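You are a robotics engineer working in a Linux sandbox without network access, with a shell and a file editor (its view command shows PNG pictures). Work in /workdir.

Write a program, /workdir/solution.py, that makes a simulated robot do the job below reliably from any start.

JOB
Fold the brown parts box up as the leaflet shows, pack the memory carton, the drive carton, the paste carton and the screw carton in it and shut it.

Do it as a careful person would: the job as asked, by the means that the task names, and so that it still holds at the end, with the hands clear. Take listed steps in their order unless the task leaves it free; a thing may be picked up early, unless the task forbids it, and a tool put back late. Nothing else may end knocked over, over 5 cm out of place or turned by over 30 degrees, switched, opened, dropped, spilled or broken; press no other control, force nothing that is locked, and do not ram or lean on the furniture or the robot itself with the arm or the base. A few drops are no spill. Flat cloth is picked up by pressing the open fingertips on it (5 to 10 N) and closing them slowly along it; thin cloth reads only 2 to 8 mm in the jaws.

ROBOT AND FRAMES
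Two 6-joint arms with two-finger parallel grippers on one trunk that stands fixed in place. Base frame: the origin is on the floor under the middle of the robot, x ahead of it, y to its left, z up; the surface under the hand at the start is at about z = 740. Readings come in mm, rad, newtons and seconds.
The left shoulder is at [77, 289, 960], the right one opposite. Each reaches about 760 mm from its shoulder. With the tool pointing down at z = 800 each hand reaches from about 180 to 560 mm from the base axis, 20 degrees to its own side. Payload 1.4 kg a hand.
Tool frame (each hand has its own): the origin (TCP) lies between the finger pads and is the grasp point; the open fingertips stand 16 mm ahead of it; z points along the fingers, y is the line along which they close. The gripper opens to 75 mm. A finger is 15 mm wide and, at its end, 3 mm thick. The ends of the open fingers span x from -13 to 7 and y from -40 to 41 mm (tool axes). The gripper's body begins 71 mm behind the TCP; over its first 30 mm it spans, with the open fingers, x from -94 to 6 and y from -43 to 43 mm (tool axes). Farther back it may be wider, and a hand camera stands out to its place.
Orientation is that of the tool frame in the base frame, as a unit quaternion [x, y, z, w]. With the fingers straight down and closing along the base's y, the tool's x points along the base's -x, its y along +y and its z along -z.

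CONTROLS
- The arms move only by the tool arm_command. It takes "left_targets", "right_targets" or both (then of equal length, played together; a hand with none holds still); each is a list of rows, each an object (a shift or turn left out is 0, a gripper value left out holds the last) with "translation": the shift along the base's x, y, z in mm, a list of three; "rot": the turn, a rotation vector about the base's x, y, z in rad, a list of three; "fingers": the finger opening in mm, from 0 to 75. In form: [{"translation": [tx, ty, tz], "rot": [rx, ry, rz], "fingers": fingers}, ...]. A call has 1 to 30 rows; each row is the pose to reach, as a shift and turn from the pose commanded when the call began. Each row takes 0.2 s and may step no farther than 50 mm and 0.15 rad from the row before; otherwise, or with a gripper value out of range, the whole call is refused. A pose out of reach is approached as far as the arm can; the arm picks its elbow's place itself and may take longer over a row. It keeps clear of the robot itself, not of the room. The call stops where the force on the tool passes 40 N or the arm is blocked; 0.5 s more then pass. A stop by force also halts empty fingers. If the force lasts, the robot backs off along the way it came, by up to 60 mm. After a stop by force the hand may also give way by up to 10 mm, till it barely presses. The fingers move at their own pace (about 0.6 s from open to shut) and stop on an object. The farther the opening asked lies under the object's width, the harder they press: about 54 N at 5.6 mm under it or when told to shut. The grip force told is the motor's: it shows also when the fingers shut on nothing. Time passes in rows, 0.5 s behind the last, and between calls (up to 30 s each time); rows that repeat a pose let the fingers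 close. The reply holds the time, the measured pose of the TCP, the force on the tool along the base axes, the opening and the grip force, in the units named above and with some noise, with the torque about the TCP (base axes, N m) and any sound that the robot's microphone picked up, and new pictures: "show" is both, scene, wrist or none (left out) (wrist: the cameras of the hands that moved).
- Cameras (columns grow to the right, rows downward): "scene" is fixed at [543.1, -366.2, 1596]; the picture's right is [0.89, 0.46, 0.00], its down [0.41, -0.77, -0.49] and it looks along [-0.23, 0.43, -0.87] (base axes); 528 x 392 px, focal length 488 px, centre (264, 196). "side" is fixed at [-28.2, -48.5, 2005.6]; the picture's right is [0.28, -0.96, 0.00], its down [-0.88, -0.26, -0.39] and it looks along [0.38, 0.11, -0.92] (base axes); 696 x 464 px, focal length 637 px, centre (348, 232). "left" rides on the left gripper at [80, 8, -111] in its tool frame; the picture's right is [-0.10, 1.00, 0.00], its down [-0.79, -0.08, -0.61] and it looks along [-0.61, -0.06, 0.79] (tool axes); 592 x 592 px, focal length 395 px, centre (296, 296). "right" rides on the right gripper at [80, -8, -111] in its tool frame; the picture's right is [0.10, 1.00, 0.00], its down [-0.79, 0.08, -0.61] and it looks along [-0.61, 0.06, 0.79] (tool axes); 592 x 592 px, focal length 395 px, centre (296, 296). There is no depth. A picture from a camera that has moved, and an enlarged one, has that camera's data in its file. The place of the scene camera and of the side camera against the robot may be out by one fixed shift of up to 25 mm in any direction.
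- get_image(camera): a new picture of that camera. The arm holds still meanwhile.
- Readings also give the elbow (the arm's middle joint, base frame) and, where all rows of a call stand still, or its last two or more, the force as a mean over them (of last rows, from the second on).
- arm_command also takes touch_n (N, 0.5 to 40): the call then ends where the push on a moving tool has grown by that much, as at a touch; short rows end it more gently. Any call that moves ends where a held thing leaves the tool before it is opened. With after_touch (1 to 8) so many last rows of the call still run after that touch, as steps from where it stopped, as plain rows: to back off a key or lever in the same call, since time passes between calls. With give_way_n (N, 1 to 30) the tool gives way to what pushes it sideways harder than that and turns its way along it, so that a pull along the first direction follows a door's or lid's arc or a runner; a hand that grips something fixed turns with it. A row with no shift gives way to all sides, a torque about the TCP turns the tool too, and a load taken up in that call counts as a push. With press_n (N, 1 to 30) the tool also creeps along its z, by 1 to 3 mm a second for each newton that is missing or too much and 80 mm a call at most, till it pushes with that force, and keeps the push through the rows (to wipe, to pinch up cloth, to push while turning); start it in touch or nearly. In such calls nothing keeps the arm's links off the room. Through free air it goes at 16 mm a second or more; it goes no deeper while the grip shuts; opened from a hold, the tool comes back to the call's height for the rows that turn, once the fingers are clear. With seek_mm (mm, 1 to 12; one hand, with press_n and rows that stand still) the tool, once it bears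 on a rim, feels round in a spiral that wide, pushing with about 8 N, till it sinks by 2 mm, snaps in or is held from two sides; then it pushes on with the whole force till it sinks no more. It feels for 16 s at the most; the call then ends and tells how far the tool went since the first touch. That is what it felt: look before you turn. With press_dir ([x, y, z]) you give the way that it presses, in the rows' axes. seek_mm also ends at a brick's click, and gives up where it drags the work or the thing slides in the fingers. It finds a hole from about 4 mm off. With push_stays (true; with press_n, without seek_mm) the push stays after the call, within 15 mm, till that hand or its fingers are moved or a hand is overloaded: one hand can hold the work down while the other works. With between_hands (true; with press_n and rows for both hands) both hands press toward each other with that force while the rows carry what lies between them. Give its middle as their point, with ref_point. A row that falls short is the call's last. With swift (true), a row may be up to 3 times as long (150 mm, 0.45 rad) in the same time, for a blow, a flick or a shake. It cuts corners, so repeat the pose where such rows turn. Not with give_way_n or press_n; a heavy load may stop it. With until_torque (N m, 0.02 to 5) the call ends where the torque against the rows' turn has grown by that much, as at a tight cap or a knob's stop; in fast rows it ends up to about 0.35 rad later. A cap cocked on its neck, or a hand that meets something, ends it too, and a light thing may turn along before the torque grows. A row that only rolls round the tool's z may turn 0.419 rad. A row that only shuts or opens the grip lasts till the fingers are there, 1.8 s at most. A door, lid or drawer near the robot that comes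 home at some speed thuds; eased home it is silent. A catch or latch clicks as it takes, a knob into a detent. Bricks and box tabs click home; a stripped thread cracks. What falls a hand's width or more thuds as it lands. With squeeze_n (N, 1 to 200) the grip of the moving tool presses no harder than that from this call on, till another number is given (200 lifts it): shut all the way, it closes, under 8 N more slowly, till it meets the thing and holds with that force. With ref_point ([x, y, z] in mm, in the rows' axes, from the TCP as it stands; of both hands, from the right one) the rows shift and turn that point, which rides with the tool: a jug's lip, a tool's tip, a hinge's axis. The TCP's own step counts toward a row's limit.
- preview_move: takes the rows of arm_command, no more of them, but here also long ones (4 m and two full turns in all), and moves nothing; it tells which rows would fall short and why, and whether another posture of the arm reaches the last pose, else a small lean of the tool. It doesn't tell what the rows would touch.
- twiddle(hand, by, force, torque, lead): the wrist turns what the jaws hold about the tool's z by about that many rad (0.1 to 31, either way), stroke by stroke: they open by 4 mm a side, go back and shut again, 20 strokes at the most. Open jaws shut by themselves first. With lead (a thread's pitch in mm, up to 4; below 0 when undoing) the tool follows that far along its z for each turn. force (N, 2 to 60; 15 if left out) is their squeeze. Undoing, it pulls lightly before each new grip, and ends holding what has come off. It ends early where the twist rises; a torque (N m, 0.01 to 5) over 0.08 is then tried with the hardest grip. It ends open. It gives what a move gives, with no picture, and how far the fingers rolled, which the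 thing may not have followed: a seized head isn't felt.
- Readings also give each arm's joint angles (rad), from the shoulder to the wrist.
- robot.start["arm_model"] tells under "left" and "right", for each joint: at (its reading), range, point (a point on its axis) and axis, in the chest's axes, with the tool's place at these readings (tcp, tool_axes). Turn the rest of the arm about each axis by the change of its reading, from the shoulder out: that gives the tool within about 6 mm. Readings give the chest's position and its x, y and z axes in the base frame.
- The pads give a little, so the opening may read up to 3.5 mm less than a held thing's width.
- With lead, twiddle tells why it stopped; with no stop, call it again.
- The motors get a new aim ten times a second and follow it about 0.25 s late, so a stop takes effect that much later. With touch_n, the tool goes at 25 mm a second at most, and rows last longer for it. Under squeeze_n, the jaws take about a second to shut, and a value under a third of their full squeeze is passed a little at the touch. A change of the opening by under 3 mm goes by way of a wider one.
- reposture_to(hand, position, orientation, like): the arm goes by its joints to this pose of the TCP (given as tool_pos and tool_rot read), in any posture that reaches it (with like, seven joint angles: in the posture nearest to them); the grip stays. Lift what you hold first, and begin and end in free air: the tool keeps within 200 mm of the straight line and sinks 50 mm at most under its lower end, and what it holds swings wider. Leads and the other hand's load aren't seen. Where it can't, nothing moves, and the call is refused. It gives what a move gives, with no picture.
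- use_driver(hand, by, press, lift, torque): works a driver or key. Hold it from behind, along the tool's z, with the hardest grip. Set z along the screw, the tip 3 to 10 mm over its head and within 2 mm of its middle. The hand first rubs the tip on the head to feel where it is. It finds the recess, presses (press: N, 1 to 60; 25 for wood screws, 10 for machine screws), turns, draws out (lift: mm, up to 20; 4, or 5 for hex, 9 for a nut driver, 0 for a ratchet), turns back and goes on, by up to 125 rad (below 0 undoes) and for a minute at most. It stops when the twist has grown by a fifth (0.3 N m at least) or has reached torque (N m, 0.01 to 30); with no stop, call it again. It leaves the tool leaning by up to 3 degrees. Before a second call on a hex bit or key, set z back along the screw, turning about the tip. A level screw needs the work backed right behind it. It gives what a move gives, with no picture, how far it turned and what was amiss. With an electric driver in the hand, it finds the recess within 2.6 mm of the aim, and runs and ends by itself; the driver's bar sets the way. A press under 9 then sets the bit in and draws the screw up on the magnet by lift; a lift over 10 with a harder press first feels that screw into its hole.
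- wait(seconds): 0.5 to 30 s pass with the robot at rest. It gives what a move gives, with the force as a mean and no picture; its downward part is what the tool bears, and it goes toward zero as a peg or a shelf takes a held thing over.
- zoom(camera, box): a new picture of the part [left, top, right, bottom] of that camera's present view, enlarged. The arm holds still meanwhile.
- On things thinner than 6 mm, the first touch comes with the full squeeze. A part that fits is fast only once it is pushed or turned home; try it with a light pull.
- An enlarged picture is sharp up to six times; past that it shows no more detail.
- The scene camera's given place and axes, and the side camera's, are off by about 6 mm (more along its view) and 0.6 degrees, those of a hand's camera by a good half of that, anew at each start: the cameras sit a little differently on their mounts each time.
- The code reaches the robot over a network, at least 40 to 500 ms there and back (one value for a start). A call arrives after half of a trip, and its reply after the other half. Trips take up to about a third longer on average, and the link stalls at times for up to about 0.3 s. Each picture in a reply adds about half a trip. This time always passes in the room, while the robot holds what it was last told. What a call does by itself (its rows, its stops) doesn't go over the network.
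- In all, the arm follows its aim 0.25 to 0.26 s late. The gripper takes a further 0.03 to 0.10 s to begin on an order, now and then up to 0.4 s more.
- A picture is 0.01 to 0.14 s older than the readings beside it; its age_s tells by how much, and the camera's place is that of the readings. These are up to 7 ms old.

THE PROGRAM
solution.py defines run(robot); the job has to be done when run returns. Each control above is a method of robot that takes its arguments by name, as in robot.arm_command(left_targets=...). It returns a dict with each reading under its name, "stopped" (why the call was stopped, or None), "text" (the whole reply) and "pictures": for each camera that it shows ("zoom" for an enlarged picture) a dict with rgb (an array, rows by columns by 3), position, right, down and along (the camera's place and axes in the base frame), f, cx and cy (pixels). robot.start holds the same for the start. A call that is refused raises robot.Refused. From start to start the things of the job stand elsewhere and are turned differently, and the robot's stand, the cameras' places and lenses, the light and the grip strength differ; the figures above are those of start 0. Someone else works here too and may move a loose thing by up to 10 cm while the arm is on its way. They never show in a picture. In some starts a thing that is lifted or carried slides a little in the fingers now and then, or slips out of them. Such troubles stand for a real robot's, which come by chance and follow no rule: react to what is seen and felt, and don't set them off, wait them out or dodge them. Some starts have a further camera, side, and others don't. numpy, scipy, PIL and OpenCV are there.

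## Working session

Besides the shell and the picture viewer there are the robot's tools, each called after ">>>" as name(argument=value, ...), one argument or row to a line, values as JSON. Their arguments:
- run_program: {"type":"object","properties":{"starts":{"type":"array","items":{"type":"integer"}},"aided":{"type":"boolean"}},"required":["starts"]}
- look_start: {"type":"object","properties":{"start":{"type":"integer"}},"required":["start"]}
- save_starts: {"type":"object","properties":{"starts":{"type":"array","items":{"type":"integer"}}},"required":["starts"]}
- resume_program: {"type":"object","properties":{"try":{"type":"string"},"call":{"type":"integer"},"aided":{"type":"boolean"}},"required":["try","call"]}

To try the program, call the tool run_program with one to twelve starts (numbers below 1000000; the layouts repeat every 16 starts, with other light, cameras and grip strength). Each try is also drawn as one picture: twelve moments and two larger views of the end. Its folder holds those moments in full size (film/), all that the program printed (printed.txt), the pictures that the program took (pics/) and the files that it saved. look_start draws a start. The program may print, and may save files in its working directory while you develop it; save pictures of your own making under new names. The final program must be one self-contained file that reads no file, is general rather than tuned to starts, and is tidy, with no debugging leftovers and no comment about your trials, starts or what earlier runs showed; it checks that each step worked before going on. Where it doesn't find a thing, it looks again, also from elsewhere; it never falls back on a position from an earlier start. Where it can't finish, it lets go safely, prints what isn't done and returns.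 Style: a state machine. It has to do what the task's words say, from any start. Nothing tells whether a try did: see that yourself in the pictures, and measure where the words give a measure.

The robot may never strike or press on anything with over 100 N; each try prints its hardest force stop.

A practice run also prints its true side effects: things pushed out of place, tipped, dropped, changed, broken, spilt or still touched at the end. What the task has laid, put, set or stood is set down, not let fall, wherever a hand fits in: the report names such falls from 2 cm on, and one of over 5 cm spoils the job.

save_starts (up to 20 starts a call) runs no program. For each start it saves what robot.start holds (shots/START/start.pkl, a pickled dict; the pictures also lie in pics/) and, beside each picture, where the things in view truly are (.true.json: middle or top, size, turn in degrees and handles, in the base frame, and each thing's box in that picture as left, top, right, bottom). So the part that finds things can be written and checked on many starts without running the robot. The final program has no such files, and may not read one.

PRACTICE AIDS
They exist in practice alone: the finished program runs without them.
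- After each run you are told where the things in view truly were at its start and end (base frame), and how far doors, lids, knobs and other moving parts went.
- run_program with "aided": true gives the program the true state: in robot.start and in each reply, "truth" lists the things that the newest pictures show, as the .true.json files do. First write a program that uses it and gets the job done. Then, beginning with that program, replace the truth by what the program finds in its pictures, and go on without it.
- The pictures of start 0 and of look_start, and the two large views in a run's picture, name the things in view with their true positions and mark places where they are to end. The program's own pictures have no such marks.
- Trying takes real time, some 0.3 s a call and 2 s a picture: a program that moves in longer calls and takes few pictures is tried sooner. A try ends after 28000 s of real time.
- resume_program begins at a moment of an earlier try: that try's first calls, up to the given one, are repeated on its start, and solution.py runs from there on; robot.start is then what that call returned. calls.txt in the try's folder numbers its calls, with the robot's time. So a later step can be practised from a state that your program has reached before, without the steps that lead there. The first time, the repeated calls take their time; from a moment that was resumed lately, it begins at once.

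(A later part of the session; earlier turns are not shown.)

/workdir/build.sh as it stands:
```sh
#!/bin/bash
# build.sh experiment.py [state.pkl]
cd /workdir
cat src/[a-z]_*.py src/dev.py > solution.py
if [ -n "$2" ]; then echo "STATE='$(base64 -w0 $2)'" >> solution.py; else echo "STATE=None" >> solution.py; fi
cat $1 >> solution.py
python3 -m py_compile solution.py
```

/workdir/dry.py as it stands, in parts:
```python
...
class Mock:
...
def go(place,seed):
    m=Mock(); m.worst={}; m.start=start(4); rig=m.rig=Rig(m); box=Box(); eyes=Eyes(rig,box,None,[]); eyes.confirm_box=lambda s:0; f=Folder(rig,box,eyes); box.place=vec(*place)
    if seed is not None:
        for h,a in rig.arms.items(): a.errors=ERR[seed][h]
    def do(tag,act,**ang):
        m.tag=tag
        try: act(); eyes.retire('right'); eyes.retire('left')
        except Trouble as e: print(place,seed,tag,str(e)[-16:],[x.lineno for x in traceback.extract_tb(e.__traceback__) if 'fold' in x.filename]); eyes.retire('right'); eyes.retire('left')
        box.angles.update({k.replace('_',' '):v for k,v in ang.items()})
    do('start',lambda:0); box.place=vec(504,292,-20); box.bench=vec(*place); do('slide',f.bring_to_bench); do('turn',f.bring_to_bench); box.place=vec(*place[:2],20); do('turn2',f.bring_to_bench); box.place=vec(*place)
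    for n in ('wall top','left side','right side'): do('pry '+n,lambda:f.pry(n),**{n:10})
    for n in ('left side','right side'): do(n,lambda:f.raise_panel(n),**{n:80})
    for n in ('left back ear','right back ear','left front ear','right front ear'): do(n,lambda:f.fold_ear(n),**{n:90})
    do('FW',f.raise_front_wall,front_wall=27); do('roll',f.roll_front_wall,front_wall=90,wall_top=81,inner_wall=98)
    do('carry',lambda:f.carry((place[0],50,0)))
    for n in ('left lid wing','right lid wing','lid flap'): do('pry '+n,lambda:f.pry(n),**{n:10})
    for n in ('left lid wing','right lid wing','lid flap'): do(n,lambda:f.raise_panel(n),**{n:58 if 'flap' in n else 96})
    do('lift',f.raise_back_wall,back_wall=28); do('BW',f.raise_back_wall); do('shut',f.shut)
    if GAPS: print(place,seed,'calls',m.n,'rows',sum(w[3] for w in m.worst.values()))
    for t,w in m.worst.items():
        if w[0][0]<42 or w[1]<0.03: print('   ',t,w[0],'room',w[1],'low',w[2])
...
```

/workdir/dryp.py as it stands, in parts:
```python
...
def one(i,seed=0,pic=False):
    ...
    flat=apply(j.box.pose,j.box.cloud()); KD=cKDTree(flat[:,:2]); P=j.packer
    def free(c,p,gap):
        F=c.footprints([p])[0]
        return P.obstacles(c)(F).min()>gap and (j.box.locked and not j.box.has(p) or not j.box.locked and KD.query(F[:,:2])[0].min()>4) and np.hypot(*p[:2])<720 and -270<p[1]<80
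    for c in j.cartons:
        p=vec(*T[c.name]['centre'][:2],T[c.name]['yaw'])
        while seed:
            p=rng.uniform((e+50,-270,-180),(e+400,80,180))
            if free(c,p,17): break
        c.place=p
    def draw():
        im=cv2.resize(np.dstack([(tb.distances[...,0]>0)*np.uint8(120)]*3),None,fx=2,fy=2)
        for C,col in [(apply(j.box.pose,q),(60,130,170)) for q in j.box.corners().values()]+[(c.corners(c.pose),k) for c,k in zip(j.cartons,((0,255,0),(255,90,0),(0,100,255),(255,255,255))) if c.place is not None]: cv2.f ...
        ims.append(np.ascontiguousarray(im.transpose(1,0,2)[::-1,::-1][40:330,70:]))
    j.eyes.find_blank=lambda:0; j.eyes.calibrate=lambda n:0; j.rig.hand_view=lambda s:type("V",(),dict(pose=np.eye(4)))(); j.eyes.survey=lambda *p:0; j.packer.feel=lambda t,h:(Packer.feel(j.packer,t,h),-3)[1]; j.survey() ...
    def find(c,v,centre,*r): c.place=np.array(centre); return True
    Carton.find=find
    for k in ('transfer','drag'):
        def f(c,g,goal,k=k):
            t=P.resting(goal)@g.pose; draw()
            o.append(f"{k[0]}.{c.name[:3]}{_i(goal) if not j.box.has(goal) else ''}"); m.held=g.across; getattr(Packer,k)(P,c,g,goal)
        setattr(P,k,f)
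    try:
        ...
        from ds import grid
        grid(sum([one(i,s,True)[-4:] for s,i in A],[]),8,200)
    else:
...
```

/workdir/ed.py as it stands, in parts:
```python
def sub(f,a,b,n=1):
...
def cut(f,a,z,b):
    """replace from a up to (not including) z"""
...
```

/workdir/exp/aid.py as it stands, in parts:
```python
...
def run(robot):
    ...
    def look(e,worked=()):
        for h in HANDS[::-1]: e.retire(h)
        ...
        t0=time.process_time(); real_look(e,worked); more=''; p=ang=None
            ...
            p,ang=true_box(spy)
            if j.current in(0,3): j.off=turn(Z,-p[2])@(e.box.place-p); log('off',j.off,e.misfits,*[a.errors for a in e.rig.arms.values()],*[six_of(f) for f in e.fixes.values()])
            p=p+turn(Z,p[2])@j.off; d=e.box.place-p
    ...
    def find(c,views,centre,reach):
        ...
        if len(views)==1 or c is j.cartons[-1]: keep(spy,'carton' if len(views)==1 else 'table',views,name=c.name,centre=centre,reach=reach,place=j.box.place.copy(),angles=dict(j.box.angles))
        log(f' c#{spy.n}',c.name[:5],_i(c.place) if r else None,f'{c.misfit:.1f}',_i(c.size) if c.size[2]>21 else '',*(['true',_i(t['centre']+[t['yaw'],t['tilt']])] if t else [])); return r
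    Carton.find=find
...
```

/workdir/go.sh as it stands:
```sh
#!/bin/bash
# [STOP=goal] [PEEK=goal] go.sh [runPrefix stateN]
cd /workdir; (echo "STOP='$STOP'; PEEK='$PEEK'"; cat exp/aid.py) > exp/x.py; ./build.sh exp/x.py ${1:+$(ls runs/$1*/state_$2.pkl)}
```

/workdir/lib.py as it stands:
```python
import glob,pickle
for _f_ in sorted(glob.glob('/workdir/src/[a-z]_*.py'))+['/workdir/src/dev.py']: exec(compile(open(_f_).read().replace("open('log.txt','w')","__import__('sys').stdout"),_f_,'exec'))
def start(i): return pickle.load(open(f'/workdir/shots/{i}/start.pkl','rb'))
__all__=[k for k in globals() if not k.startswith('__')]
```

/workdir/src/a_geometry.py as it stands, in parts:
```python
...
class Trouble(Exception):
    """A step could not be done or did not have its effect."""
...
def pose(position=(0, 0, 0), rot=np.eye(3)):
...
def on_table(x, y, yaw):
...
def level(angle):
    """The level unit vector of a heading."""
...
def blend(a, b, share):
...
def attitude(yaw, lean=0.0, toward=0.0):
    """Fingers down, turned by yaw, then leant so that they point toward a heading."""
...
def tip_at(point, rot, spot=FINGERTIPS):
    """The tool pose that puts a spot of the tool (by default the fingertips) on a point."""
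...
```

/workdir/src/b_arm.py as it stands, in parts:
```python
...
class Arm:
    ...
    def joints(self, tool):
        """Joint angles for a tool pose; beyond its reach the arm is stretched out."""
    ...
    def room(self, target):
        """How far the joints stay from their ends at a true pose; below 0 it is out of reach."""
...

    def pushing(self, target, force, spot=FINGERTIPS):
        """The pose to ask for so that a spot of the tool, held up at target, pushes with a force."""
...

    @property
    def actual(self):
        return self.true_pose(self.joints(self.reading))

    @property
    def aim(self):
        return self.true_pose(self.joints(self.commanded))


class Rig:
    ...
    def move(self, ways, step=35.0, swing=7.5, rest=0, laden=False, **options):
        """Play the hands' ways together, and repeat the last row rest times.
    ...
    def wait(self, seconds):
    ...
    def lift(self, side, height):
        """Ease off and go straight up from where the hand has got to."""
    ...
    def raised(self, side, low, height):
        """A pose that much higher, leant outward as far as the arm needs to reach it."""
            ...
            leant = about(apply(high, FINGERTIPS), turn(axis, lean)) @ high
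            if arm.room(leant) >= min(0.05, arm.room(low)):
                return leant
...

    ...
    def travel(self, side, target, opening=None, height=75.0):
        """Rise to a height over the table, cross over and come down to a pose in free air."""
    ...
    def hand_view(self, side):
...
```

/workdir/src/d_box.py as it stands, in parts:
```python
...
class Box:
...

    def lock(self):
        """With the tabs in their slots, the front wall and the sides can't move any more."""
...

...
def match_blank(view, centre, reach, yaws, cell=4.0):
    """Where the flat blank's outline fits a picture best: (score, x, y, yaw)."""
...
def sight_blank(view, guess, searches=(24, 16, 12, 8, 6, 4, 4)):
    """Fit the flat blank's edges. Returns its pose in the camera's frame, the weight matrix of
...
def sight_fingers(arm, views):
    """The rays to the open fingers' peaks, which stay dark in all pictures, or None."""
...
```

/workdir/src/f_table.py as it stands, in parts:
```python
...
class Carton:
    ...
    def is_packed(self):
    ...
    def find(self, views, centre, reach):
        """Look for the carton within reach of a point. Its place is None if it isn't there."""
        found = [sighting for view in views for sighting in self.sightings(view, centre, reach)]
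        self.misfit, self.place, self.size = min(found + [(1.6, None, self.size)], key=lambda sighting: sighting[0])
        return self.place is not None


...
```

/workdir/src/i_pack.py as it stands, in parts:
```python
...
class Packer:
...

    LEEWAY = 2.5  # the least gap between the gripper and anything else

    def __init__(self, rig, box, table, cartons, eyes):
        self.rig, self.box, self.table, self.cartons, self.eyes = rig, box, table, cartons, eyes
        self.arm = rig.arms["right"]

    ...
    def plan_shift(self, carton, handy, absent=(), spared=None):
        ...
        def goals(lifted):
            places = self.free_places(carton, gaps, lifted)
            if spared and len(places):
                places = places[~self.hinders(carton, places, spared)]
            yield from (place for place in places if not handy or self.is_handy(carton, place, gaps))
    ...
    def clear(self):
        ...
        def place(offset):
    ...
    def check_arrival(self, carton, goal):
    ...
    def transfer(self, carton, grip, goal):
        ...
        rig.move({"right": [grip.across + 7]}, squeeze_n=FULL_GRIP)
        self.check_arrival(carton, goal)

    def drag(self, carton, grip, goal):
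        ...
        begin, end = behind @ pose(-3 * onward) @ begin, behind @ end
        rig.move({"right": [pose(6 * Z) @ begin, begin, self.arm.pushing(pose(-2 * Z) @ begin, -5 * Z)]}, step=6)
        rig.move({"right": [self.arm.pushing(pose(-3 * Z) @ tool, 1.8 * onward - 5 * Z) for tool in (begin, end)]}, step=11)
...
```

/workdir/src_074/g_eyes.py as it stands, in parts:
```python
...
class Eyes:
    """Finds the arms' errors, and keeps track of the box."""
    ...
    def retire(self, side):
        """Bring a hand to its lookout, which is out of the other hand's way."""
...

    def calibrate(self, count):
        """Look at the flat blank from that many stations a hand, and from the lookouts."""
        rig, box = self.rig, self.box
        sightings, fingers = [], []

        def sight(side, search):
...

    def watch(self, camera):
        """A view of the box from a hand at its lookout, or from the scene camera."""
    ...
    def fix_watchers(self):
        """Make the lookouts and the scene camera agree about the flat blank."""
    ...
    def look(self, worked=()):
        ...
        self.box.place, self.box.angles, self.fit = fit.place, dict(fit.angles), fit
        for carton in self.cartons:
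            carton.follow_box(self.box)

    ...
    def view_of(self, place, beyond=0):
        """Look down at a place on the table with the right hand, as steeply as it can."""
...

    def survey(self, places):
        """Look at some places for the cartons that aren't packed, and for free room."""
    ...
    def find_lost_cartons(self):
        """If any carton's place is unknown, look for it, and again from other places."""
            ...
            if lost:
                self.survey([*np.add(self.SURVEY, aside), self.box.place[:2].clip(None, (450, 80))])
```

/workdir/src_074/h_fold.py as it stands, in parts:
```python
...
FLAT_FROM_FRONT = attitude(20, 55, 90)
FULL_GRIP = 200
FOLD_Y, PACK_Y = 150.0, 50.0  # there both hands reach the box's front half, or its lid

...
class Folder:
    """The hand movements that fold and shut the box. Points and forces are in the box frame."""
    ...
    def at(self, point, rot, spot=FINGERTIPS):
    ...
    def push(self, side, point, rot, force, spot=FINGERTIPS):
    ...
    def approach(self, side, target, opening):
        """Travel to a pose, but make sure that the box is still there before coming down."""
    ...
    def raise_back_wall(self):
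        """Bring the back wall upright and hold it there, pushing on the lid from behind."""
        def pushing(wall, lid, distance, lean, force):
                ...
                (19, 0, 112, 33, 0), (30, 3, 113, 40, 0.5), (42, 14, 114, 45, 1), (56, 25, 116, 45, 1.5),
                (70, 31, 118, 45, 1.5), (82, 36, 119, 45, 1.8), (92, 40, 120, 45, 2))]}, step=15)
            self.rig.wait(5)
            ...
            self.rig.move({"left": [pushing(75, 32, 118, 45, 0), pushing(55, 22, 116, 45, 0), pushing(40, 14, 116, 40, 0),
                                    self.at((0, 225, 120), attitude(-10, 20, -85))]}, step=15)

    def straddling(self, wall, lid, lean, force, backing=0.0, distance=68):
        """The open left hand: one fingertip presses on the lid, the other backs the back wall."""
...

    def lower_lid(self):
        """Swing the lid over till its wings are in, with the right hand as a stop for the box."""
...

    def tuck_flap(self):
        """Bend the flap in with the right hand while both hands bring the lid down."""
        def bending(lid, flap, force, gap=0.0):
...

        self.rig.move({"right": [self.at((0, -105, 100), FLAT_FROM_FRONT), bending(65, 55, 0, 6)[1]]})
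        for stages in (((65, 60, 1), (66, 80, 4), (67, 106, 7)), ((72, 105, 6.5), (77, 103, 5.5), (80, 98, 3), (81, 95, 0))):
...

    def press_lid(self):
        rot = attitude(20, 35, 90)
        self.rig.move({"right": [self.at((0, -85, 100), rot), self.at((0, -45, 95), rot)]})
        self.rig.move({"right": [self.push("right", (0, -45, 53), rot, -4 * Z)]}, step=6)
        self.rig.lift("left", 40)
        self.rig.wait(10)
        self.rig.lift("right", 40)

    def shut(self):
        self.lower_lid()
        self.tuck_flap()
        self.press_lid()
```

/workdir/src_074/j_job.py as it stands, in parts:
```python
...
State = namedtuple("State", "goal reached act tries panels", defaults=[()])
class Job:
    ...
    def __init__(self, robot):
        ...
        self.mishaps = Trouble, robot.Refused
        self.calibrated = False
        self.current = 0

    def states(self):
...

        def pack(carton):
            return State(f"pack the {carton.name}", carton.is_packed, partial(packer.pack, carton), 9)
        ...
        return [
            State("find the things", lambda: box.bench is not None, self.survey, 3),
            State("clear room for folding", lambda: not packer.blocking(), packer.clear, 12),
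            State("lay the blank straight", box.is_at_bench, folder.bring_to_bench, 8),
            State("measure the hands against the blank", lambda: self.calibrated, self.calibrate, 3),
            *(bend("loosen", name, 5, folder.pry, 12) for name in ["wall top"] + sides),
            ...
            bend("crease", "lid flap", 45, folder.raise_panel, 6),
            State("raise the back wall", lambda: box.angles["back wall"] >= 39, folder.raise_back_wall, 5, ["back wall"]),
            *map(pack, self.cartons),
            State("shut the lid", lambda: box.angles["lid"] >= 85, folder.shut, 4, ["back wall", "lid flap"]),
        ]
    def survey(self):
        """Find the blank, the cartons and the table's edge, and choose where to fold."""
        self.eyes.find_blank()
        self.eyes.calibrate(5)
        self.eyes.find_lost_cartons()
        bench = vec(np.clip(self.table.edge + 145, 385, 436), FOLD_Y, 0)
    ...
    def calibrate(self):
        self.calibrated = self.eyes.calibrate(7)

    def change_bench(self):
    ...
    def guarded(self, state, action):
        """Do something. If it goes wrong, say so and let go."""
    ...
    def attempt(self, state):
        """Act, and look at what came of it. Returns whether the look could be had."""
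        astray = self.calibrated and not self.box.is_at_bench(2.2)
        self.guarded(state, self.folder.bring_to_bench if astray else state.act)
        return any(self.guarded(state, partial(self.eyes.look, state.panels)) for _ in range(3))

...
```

View /workdir/pics/m.png

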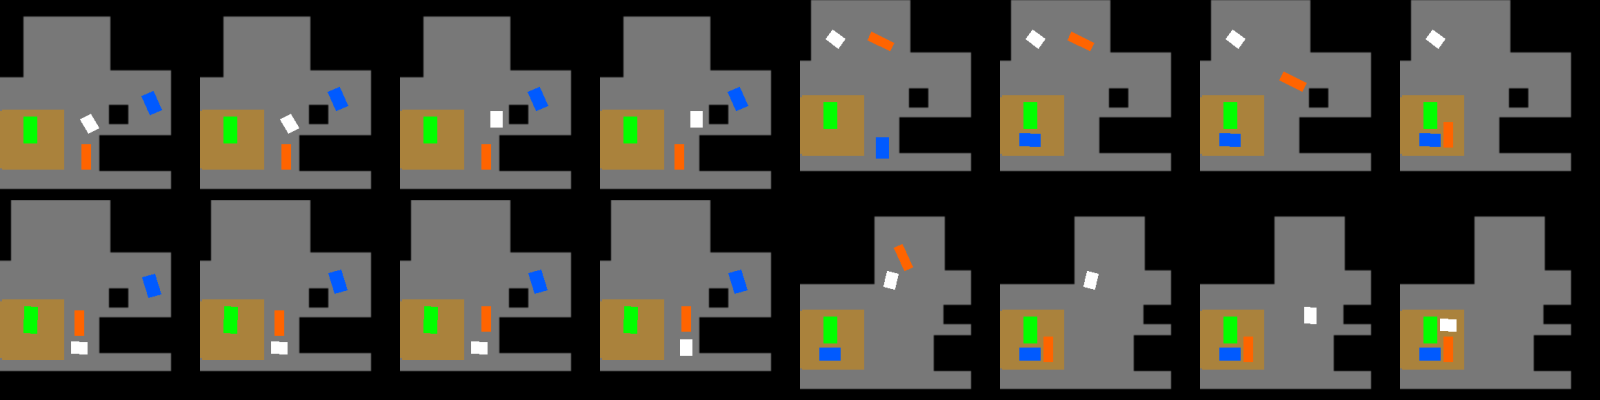

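```bash
cd /workdir && python3 - <<'E'
from ed import *
sub('b_',"if arm.room(leant) >= min(0.05, arm.room(low)):","if arm.room(leant) >= np.clip(arm.room(low), 0.01, 0.05):")
cut('i_',"""        rig.move({"right": [pose(6 * Z) @ begin, begin, self.arm""","        self.check_arrival(carton, goal)",'''        for stages, step in ((((begin, 6, 0, 0), (begin, 0, 0, 0), (begin, -2, 5, 0)), 6),
                             (((begin, -3, 5, 1.8), (end, -3, 5, 1.8)), 11)):
            way = [self.arm.pushing(pose(up * Z) @ tool, pull * onward - press * Z) for tool, up, press, pull in stages]
            rig.move({"right": [rig.raised("right", tool, 0) for tool in way]}, step=step)
''')
sub('i_',"""            if spared and len(places):
""","""            if not handy:
                places = places[np.argsort(np.linalg.norm(places[:, :2] - self.YARD, axis=1) // 25, kind="stable")]
            if spared and len(places):
""")
sub('i_',"""anything else

""","""anything else
    YARD = (470, -90)  # around here, between the box and the other things, a carton is easiest to take

""")
sub('./dryp.py',"            if free(c,p,17): break\n        c.place=p\n","""            if free(c,p,17) and (seed<10 or ty+45<p[1]<j.box.place[1]-180 and np.hypot(p[0]-77,p[1]+289)<660): break
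        c.place=p
    while seed>=10:
        c=j.cartons[rng.integers(4)]; p=c.place+level(rng.uniform(0,360))*rng.uniform(40,100)+Z*rng.normal()*20
        if free(c,p,6): c.place=p; break
""")
E
export OMP_NUM_THREADS=1; python3 dryp.py "[1,2,10,11,12,13,14,15]" > /tmp/a.txt & python3 dryp.py "[6,16,17,18,19,20,21,22]" > /tmp/b.txt; wait; cat /tmp/a.txt /tmp/b.txt | head -50
```

```text
10 10 395 16s t.dri t.scr | d.pas t.dri t.scr t.pas t.scr d.dri t.scr d.pas t.dri !!! stuck []
15 7 426 11s t.pas t.dri t.scr | t.scr t.pas t.dri d.mem t.mem t.dri t.dri t.pas t.scr
[ 0  0  0  0  8 35 38 27 17  1  0  0  2]
6 7 424 30s t.pas t.scr | t.mem d.dri t.pas t.scr d.pas t.scr d.pas t.scr t.scr d.pas !!! stuck []
18 6 436 10s t.mem | t.mem d.pas t.scr d.pas d.scr t.pas t.scr t.pas t.scr d.pas !!! stuck []
[ 0  0  0  0 13 36 30 26 17  4  0  0  1  1]
```

```bash
cd /workdir && export OMP_NUM_THREADS=1; sed -i 's/one(i,s,True)\[-4:\]/one(i,s,True)[:8]/' dryp.py; python3 dryp.py "[(10,10),(6,7),(18,6)]"
```

```text
(no output)
```

View /workdir/pics/m.png

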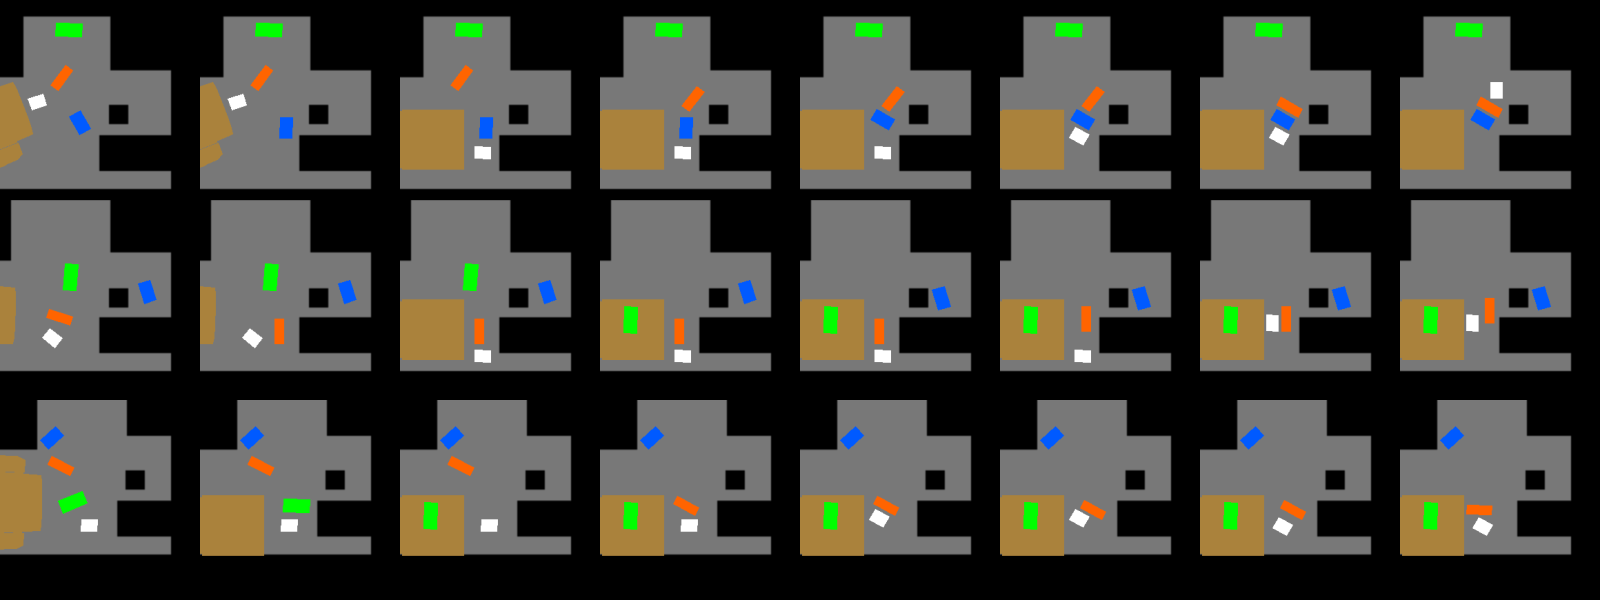

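```bash
cd /workdir && grep -h "^off" runs/07[34]*/log.txt | sed 's/^off \[[^]]*\] \(\[[^]]*\]\).*/\1/' | tr -s ' ' | head -30
```

```text
[1.6 1.3 1.7 2.1 1.7 2.1 0.9 1.7 1.6 1.3]
[1.6 1.2 2.5 2.4 2.4 2.4 1. 1.8 1.6 1.2]
[1.8 1.3 2.1 2.4 2.4 2.2 0.9 1.6 1.7 1.3]
[2.2 1.4 3.2 1.4 1.2 2.8 0.9 2.7 1.8 1.9 2.3 1.8]
[2.8 0.8 2.6 1.9 1.3 4.4 4.3 2.8 1.1 3.1 2. 1.8 2.7 0.8 2.4]
[3.7 1.8 2.5 3. 2.1 3.2 2.3 1.8 1.4 2.3 0.8 2.7]
[2.5 0.3 2. 1.1 2. 1.6 2. 4.4 1.3 3.7 2.3 1.9 1.8 1.4 2.7]
[2.9 1.6 2.2 2.8 2.4 3.5 2.6 1.5 1.5 1.6 2.3]
[2.1 1.8 2. 3.1 2.1 2.8 3.5 2.8 1.3 1.6 1.8 2.5 2.5 0.9 2.4]
[2.6 1.4 1.7 3.1 1.4 2. 1.5 1.4 2.7 1.9 2.7 1.7]
[2. 1.1 1.8 2.7 1.5 1.4 2.2 3.4 0.8 1.8 2.5 1.8 3.3 1.5 1.9]
[2.1 1.3 2.2 4.2 1.4 2. 1.9 1.3 2.2 3. 2.6 2.3]
[2.6 1.6 1.8 3.5 1.8 2.1 2.5 3.5 1.4 1.7 3.3 2.3 2.8 1.2 2.6]
[2.4 2.5 2.4 1.8 1.3 2.6 2.1 2.3 2.3 2.5 2.8 2.9]
[3.1 1.9 1.7 2.5 1.9 1.8 2.2 2.9 1.8 1.9 3.1 2.3 3.6 1.4 2.3]
[2.3 2.4 2.5 2.7 1.9 2.3 2.6 2.1 2.8 1.7 3.6 1.9]
[2.4 1.4 2. 3. 1.4 1.4 2. 2.5 2.9 2.7 2.9 1.9 3.8 0.8 1.8]
[1.5 1.5 2. 2.5 1.9 2.3 1.1 2.4 1.9 1.2 3.8 1.8]
[2.5 1.2 1.9 2.3 2. 1.6 2.2 3.2 3.2 1.7 2.2 2.2 3.3 1.7 1.5]
[1.9 0.7 2.4 1.1 1.6 3. 4.6 2.4 1.7 2.6 4.8 3.1]
[2.7 2.2 1.9 3.7 1.3 1.8 2.3 3. 3.1 2.5 3.1 2.1 4. 1.4 3. ]
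[2.3 1.7 3. 1.8 1.5 2.1 1.2 2.1 2.3 2.3 2.2 2.8]
[2.4 0.7 2.6 1.7 1.1 2.5 4.6 3.3 1.3 3.2 1.8 2.3 2.1 0.9 3.3]
[3.5 2.1 2.5 3. 2.5 2.6 2. 1.7 2.1 2.2 4.6 2. ]
[1.9 0.8 2.3 1.8 2.2 1.5 2.6 2.2 1.7 3.4 2.1 2.6 2.7 1.3 2.7]
[2.4 1.5 2.1 3.4 1.3 1.1 1.9 1.4 1.9 2. 4.7 1.8]
[1.5 1.4 1.8 2.9 1. 1.3 1.9 2.8 2. 1.6 2. 1.8 3.8 1.4 1.8]
[2.4 1.9 2.1 1.1 2.6 2.3 1.5 2.5 1.4 2.4 2.3 2.3]
[2.9 1.8 1.7 2.9 1.6 2.1 1.9 2.2 2.9 2.3 2.1 1.7 4.5 1.1 2. ]
```

```bash
cd /workdir && python3 - <<'E'
from ed import *
cut('g_','    def calibrate(self, count):','    def watch(self, camera):','''    def stations(self, side, count):
        """That many poses over the flat blank, each drawn toward the lookout as far as the arm needs."""
        for point, angles in self.STATIONS[side][:count]:
            station = self.box.pose @ tip_at(point, attitude(*angles))
            if side == "right":
                station[1, 3] -= max(0.0, self.box.place[1] - FOLD_Y - 10)
            nearer = (blend(station, self.LOOKOUTS[side], share) for share in np.arange(0, 0.7, 0.1))
            yield from [tool for tool in nearer if self.rig.arms[side].room(tool) > 0.03][:1]

    def calibrate(self, count, needs_fingers):
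        """Look at the flat blank from that many stations a hand, and from the lookouts.

        Returns whether the views agree. They don't if the blank was moved meanwhile.
        """
        rig, box = self.rig, self.box
        sightings, fingers = [], []
        former_place, former_errors = box.place, [arm.errors for arm in rig.arms.values()]

        def sight(side, search):
            view, arm = rig.hand_view(side), rig.arms[side]
            guess = match_blank(view, box.place, 70, box.place[2] + np.arange(-10, 11, 2))[1:] if search else box.place
            seen, weight, agreeing = sight_blank(view, on_table(*guess))
            if agreeing > 80:
                sightings.append((side, arm.joints(arm.reading), seen, weight))
            box.place, misfits = calibrate(rig.arms, sightings, fingers, box.place)
            return view, agreeing > 80 and misfits[-1] < 6 and (misfits < 6).sum() > max(1.6 * count, len(misfits) - 3)

        for side, arm in rig.arms.items():
            views = []
            for station in self.stations(side, count):
                rig.travel(side, station, 75)
                views.append(sight(side, len(views) < 2)[0])
            rays = sight_fingers(arm, views)
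            if rays is not None:
                fingers.append((side, arm.width, rays))
            self.retire(side)
            sight(side, False)
        if sight("left", False)[1] and (len(fingers) == 2 or not needs_fingers):
            self.fix_watchers()
            return True
        box.place = former_place
        for arm, errors in zip(rig.arms.values(), former_errors):
            arm.errors = errors
        return False

''')
cut('g_','    def survey(self, places):','''        for carton in self.cartons:
            if not carton.is_packed()''','''    def survey(self, aside=(0, 0)):
        """Look the table over for the cartons that aren't packed, and for free room."""
        views = [self.view_of(place) for place in [*np.add(self.SURVEY, aside), self.box.place[:2].clip(None, (450, 80))]]
''')
sub('g_',"                self.survey([*np.add(self.SURVEY, aside), self.box.place[:2].clip(None, (450, 80))])","                self.survey(aside)")
cut('f_','        found = [sighting for view in views','        return self.place is not None','''        def passes(misfit, place, size):
            expected = np.linalg.norm(place[:2] - centre[:2]) < 8 and np.array_equal(size, self.size)
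            return misfit < (2.6 if expected else 1.6)

        found = [sighting for view in views for sighting in self.sightings(view, centre, reach) if passes(*sighting)]
        _, self.place, self.size = min(found, key=lambda sighting: sighting[0], default=(0, None, self.size))
''')
# back wall
cut('h_','''(70, 31, 118, 45, 1.5), (82, 36''','''                                    self.at((0, 225, 120), attitude(-10''','''(70, 31, 118, 45, 1.5), (80, 35, 119, 45, 1.8))]}, step=15)
            self.rig.wait(4)
            self.box.angles.update({"back wall": 40, "lid": 15})
            self.rig.move({"left": [pushing(65, 27, 118, 45, 0), pushing(48, 19, 116, 44, 0), pushing(35, 10, 115, 40, 0),
''')
sub('h_','''"""Bring the back wall upright and hold it there, pushing on the lid from behind."""''','''"""Push on the lid from behind, as far as the flap stays clear of the hand that holds the floor down."""''')
cut('h_','    def lower_lid(self):','    def tuck_flap(self):','''    def stopping(self, force, gap=0.0):
        """The right hand as a stop for the box, against its front wall."""
        return self.push("right", (0, -75 - gap, 42), FLAT_FROM_FRONT, force * Y)

    def swing_lid(self, stages):
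        self.rig.move({"left": [(self.straddling(*stage), 75) for stage, _ in stages],
                       "right": [self.stopping(force) for _, force in stages]}, step=12)

    def close_on_box(self):
        self.approach("right", self.stopping(0, 8), 0)
        self.travel("left", self.box.pose @ BEHIND_LID, 0)

    def crease_back_wall(self):
        """Hold the back wall upright for a while, and let it back."""
        self.close_on_box()
        self.swing_lid(LID_SWING[:5])
        self.rig.wait(5)
        self.box.angles.update({"back wall": 47, "lid": 20})
        self.swing_lid([((*stage[:3], 0), 0) for stage, _ in LID_SWING[3::-1]])
        self.rig.move({"left": [self.box.pose @ BEHIND_LID], "right": [self.stopping(0, 12)]}, step=15)

''')
cut('h_','    def press_lid(self):',None,'''    def press_lid(self):
        self.rig.move({"right": [self.at((0, -45, 95), OVER_LID)]})
        self.rig.move({"right": [self.push("right", (0, -45, 53), OVER_LID, -(4 + 2 * self.tries) * Z)]}, step=6)
        self.rig.lift("left", 40)
        self.rig.wait(10)
        self.rig.lift("right", 40)

    def shut(self):
        """Swing the lid over till its wings are in, tuck its flap in and press it home."""
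        over_front = self.at((0, -85, 100), OVER_LID)
        if self.box.gape > 14:
            self.close_on_box()
            self.swing_lid(LID_SWING)
            self.tuck_flap()
            self.rig.move({"right": [over_front]})
        else:
            self.approach("right", over_front, 0)
        self.press_lid()
        self.eyes.retire("right")
        self.eyes.retire("left")
        self.box.angles.update(SHUT)


''')
sub('h_','''self.rig.move({"right": [self.at((0, -105, 100), FLAT_FROM_FRONT), bending(65, 55, 0, 6)[1]]})''',
 '''self.rig.move({"right": [self.stopping(0, 30), self.at((0, -105, 100), FLAT_FROM_FRONT), bending(65, 55, 0, 6)[1]]})''')
sub('h_','''FULL_GRIP = 200
''','''OVER_LID = attitude(20, 35, 90)
BEHIND_LID = tip_at((0, 225, 120), attitude(0, 20, -90))
# How the lid is swung over: the stages of the left hand (see Folder.straddling) and the force of the right one.
LID_SWING = (((30, 10, 50, 0, 0, 62), 0), ((48, 20, 52, 0.5, 0, 63), 0.8), ((66, 30, 52, 1.3, 0, 66), 1.3),
             ((80, 38, 50, 2), 1.7), ((90, 44, 48, 2.5), 1.8), ((90, 54, 43, 2.7), 1.2), ((90, 65, 31, 3), 0.3))
FULL_GRIP = 200
''')
sub('d_','''SLOTS = ''','''SHUT = {"back wall": 88.0, "lid": 92.0, "lid flap": 87.0}
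SLOTS = ''')
sub('d_','''    def lock(self):''','''    @property
    def gape(self):
        """How far the lid is from lying level on the box."""
        return 180 - self.angles["back wall"] - self.angles["lid"]

    def lock(self):''')
# job
sub('j_','''        self.calibrated = False
''','''        self.done = set()  # the acts whose effect doesn't show, once they have been carried through
''')
sub('j_','''        def pack(carton):''','''        def once(goal, act, check=lambda: True, panels=()):
            def noted():
                act()
                self.done.add(act)

            return State(goal, lambda: act in self.done and check(), noted, 4, panels)

        def pack(carton):''')
sub('j_','''State("find the things", lambda: box.bench is not None, self.survey, 3)''','''once("find the things", self.survey)''')
sub('j_','''State("measure the hands against the blank", lambda: self.calibrated, self.calibrate, 3)''','''once("measure the hands against the blank", self.calibrate)''')
sub('j_','''["back wall"] >= 39, folder.raise_back_wall, 5, ["back wall"]),
''','''["back wall"] >= 34 and box.gape < 135, folder.raise_back_wall,
                  5, ["back wall"]),
            once("crease the back wall", folder.crease_back_wall, lambda: box.gape < 125, ["back wall"]),
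            once("find the cartons", self.find_cartons),
''')
sub('j_','''lambda: box.angles["lid"] >= 85''','''lambda: box.gape < 5''')
sub('j_','''        self.eyes.calibrate(5)
''','''        if not self.eyes.calibrate(5, False):
            raise Trouble("the views of the blank don't agree")
''')
sub('j_','''        self.calibrated = self.eyes.calibrate(7)
''','''        if not self.eyes.calibrate(7, self.folder.tries < 2):
            raise Trouble("the views of the blank and the fingers don't agree")

    def find_cartons(self):
        for carton in self.cartons:
            carton.former.clear()
        self.eyes.survey()
        self.eyes.find_lost_cartons()
''')
sub('j_',"astray = self.calibrated and","astray = self.calibrate in self.done and")
# simplify: raise inside Eyes.calibrate
sub('j_','''        if not self.eyes.calibrate(5, False):
            raise Trouble("the views of the blank don't agree")
''','''        self.eyes.calibrate(5, needs_fingers=False)
''')
sub('j_','''        if not self.eyes.calibrate(7, self.folder.tries < 2):
            raise Trouble("the views of the blank and the fingers don't agree")
''','''        self.eyes.calibrate(7, needs_fingers=self.folder.tries < 2)
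''')
sub('g_','''from the lookouts.

        Returns whether the views agree. They don't if the blank was moved meanwhile.
        """''','''from the lookouts."""''')
cut('g_','''        if sight("left", False)[1] and''','    def watch(self, camera):','''        if not sight("left", False)[1] or needs_fingers and len(fingers) < 2:
            box.place = former_place
            for arm, errors in zip(rig.arms.values(), former_errors):
                arm.errors = errors
            raise Trouble("the views of the blank don't agree")
        self.fix_watchers()

''')
sub('j_','''self.done.add(act)''','''self.done.add(act.__name__)''')
sub('j_','''lambda: act in self.done''','''lambda: act.__name__ in self.done''')
sub('j_','''self.calibrate in self.done''','''"calibrate" in self.done''')
sub('./exp/aid.py',"j.off,e.misfits,","j.off,")
sub('./exp/aid.py',"f'{c.misfit:.1f}',","")
sub('./dry.py',"do('BW',f.raise_back_wall); do('shut',f.shut)","do('BW',f.raise_back_wall); do('BW2',f.crease_back_wall); do('shut',f.shut); do('press',f.shut)")
sub('./dryp.py',"j.eyes.calibrate=lambda n:0","j.eyes.calibrate=lambda n,**k:0")
E
export OMP_NUM_THREADS=1; GAPS=1 python3 dry.py "[((436,150,0),3),((390,150,0),0)]"; sed -n '/def states/,/def survey/p' src/j_job.py | tail -12
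```

```text
(436, 150, 0) 3 calls 301 rows 2378
    FW (40, 'body', 'f2') room 0.179 low 47
    roll (27, 'f1', 'f2') room 0.383 low 47
    shut (31, 'f1', 'body') room 0.099 low 57
(390, 150, 0) 0 calls 301 rows 2322
    start (88, 'f1', 'body') room 0.004 low 294
    pry wall top (38, 'j4', 'f1') room 0.349 low 35
    FW (38, 'body', 'body') room 0.187 low 55
    roll (29, 'f1', 'body') room 0.349 low 55
    shut (20, 'f1', 'body') room 0.191 low 55
            *(bend("loosen", name, 5, folder.pry, 12) for name in wings + ["lid flap"]),
            *(bend("crease", name, 90, folder.raise_panel, 6) for name in wings),
            bend("crease", "lid flap", 45, folder.raise_panel, 6),
            State("raise the back wall", lambda: box.angles["back wall"] >= 34 and box.gape < 135, folder.raise_back_wall,
                  5, ["back wall"]),
            once("crease the back wall", folder.crease_back_wall, lambda: box.gape < 125, ["back wall"]),
            once("find the cartons", self.find_cartons),
            *map(pack, self.cartons),
            State("shut the lid", lambda: box.gape < 5, folder.shut, 4, ["back wall", "lid flap"]),
        ]

    def survey(self):
```

```bash
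cd /workdir && python3 - <<'E'
from ed import *
sub('j_',"        return any(self.guarded(","        return self.box.bench is None or any(self.guarded(")
E
./go.sh
```

```text
(no output)
```

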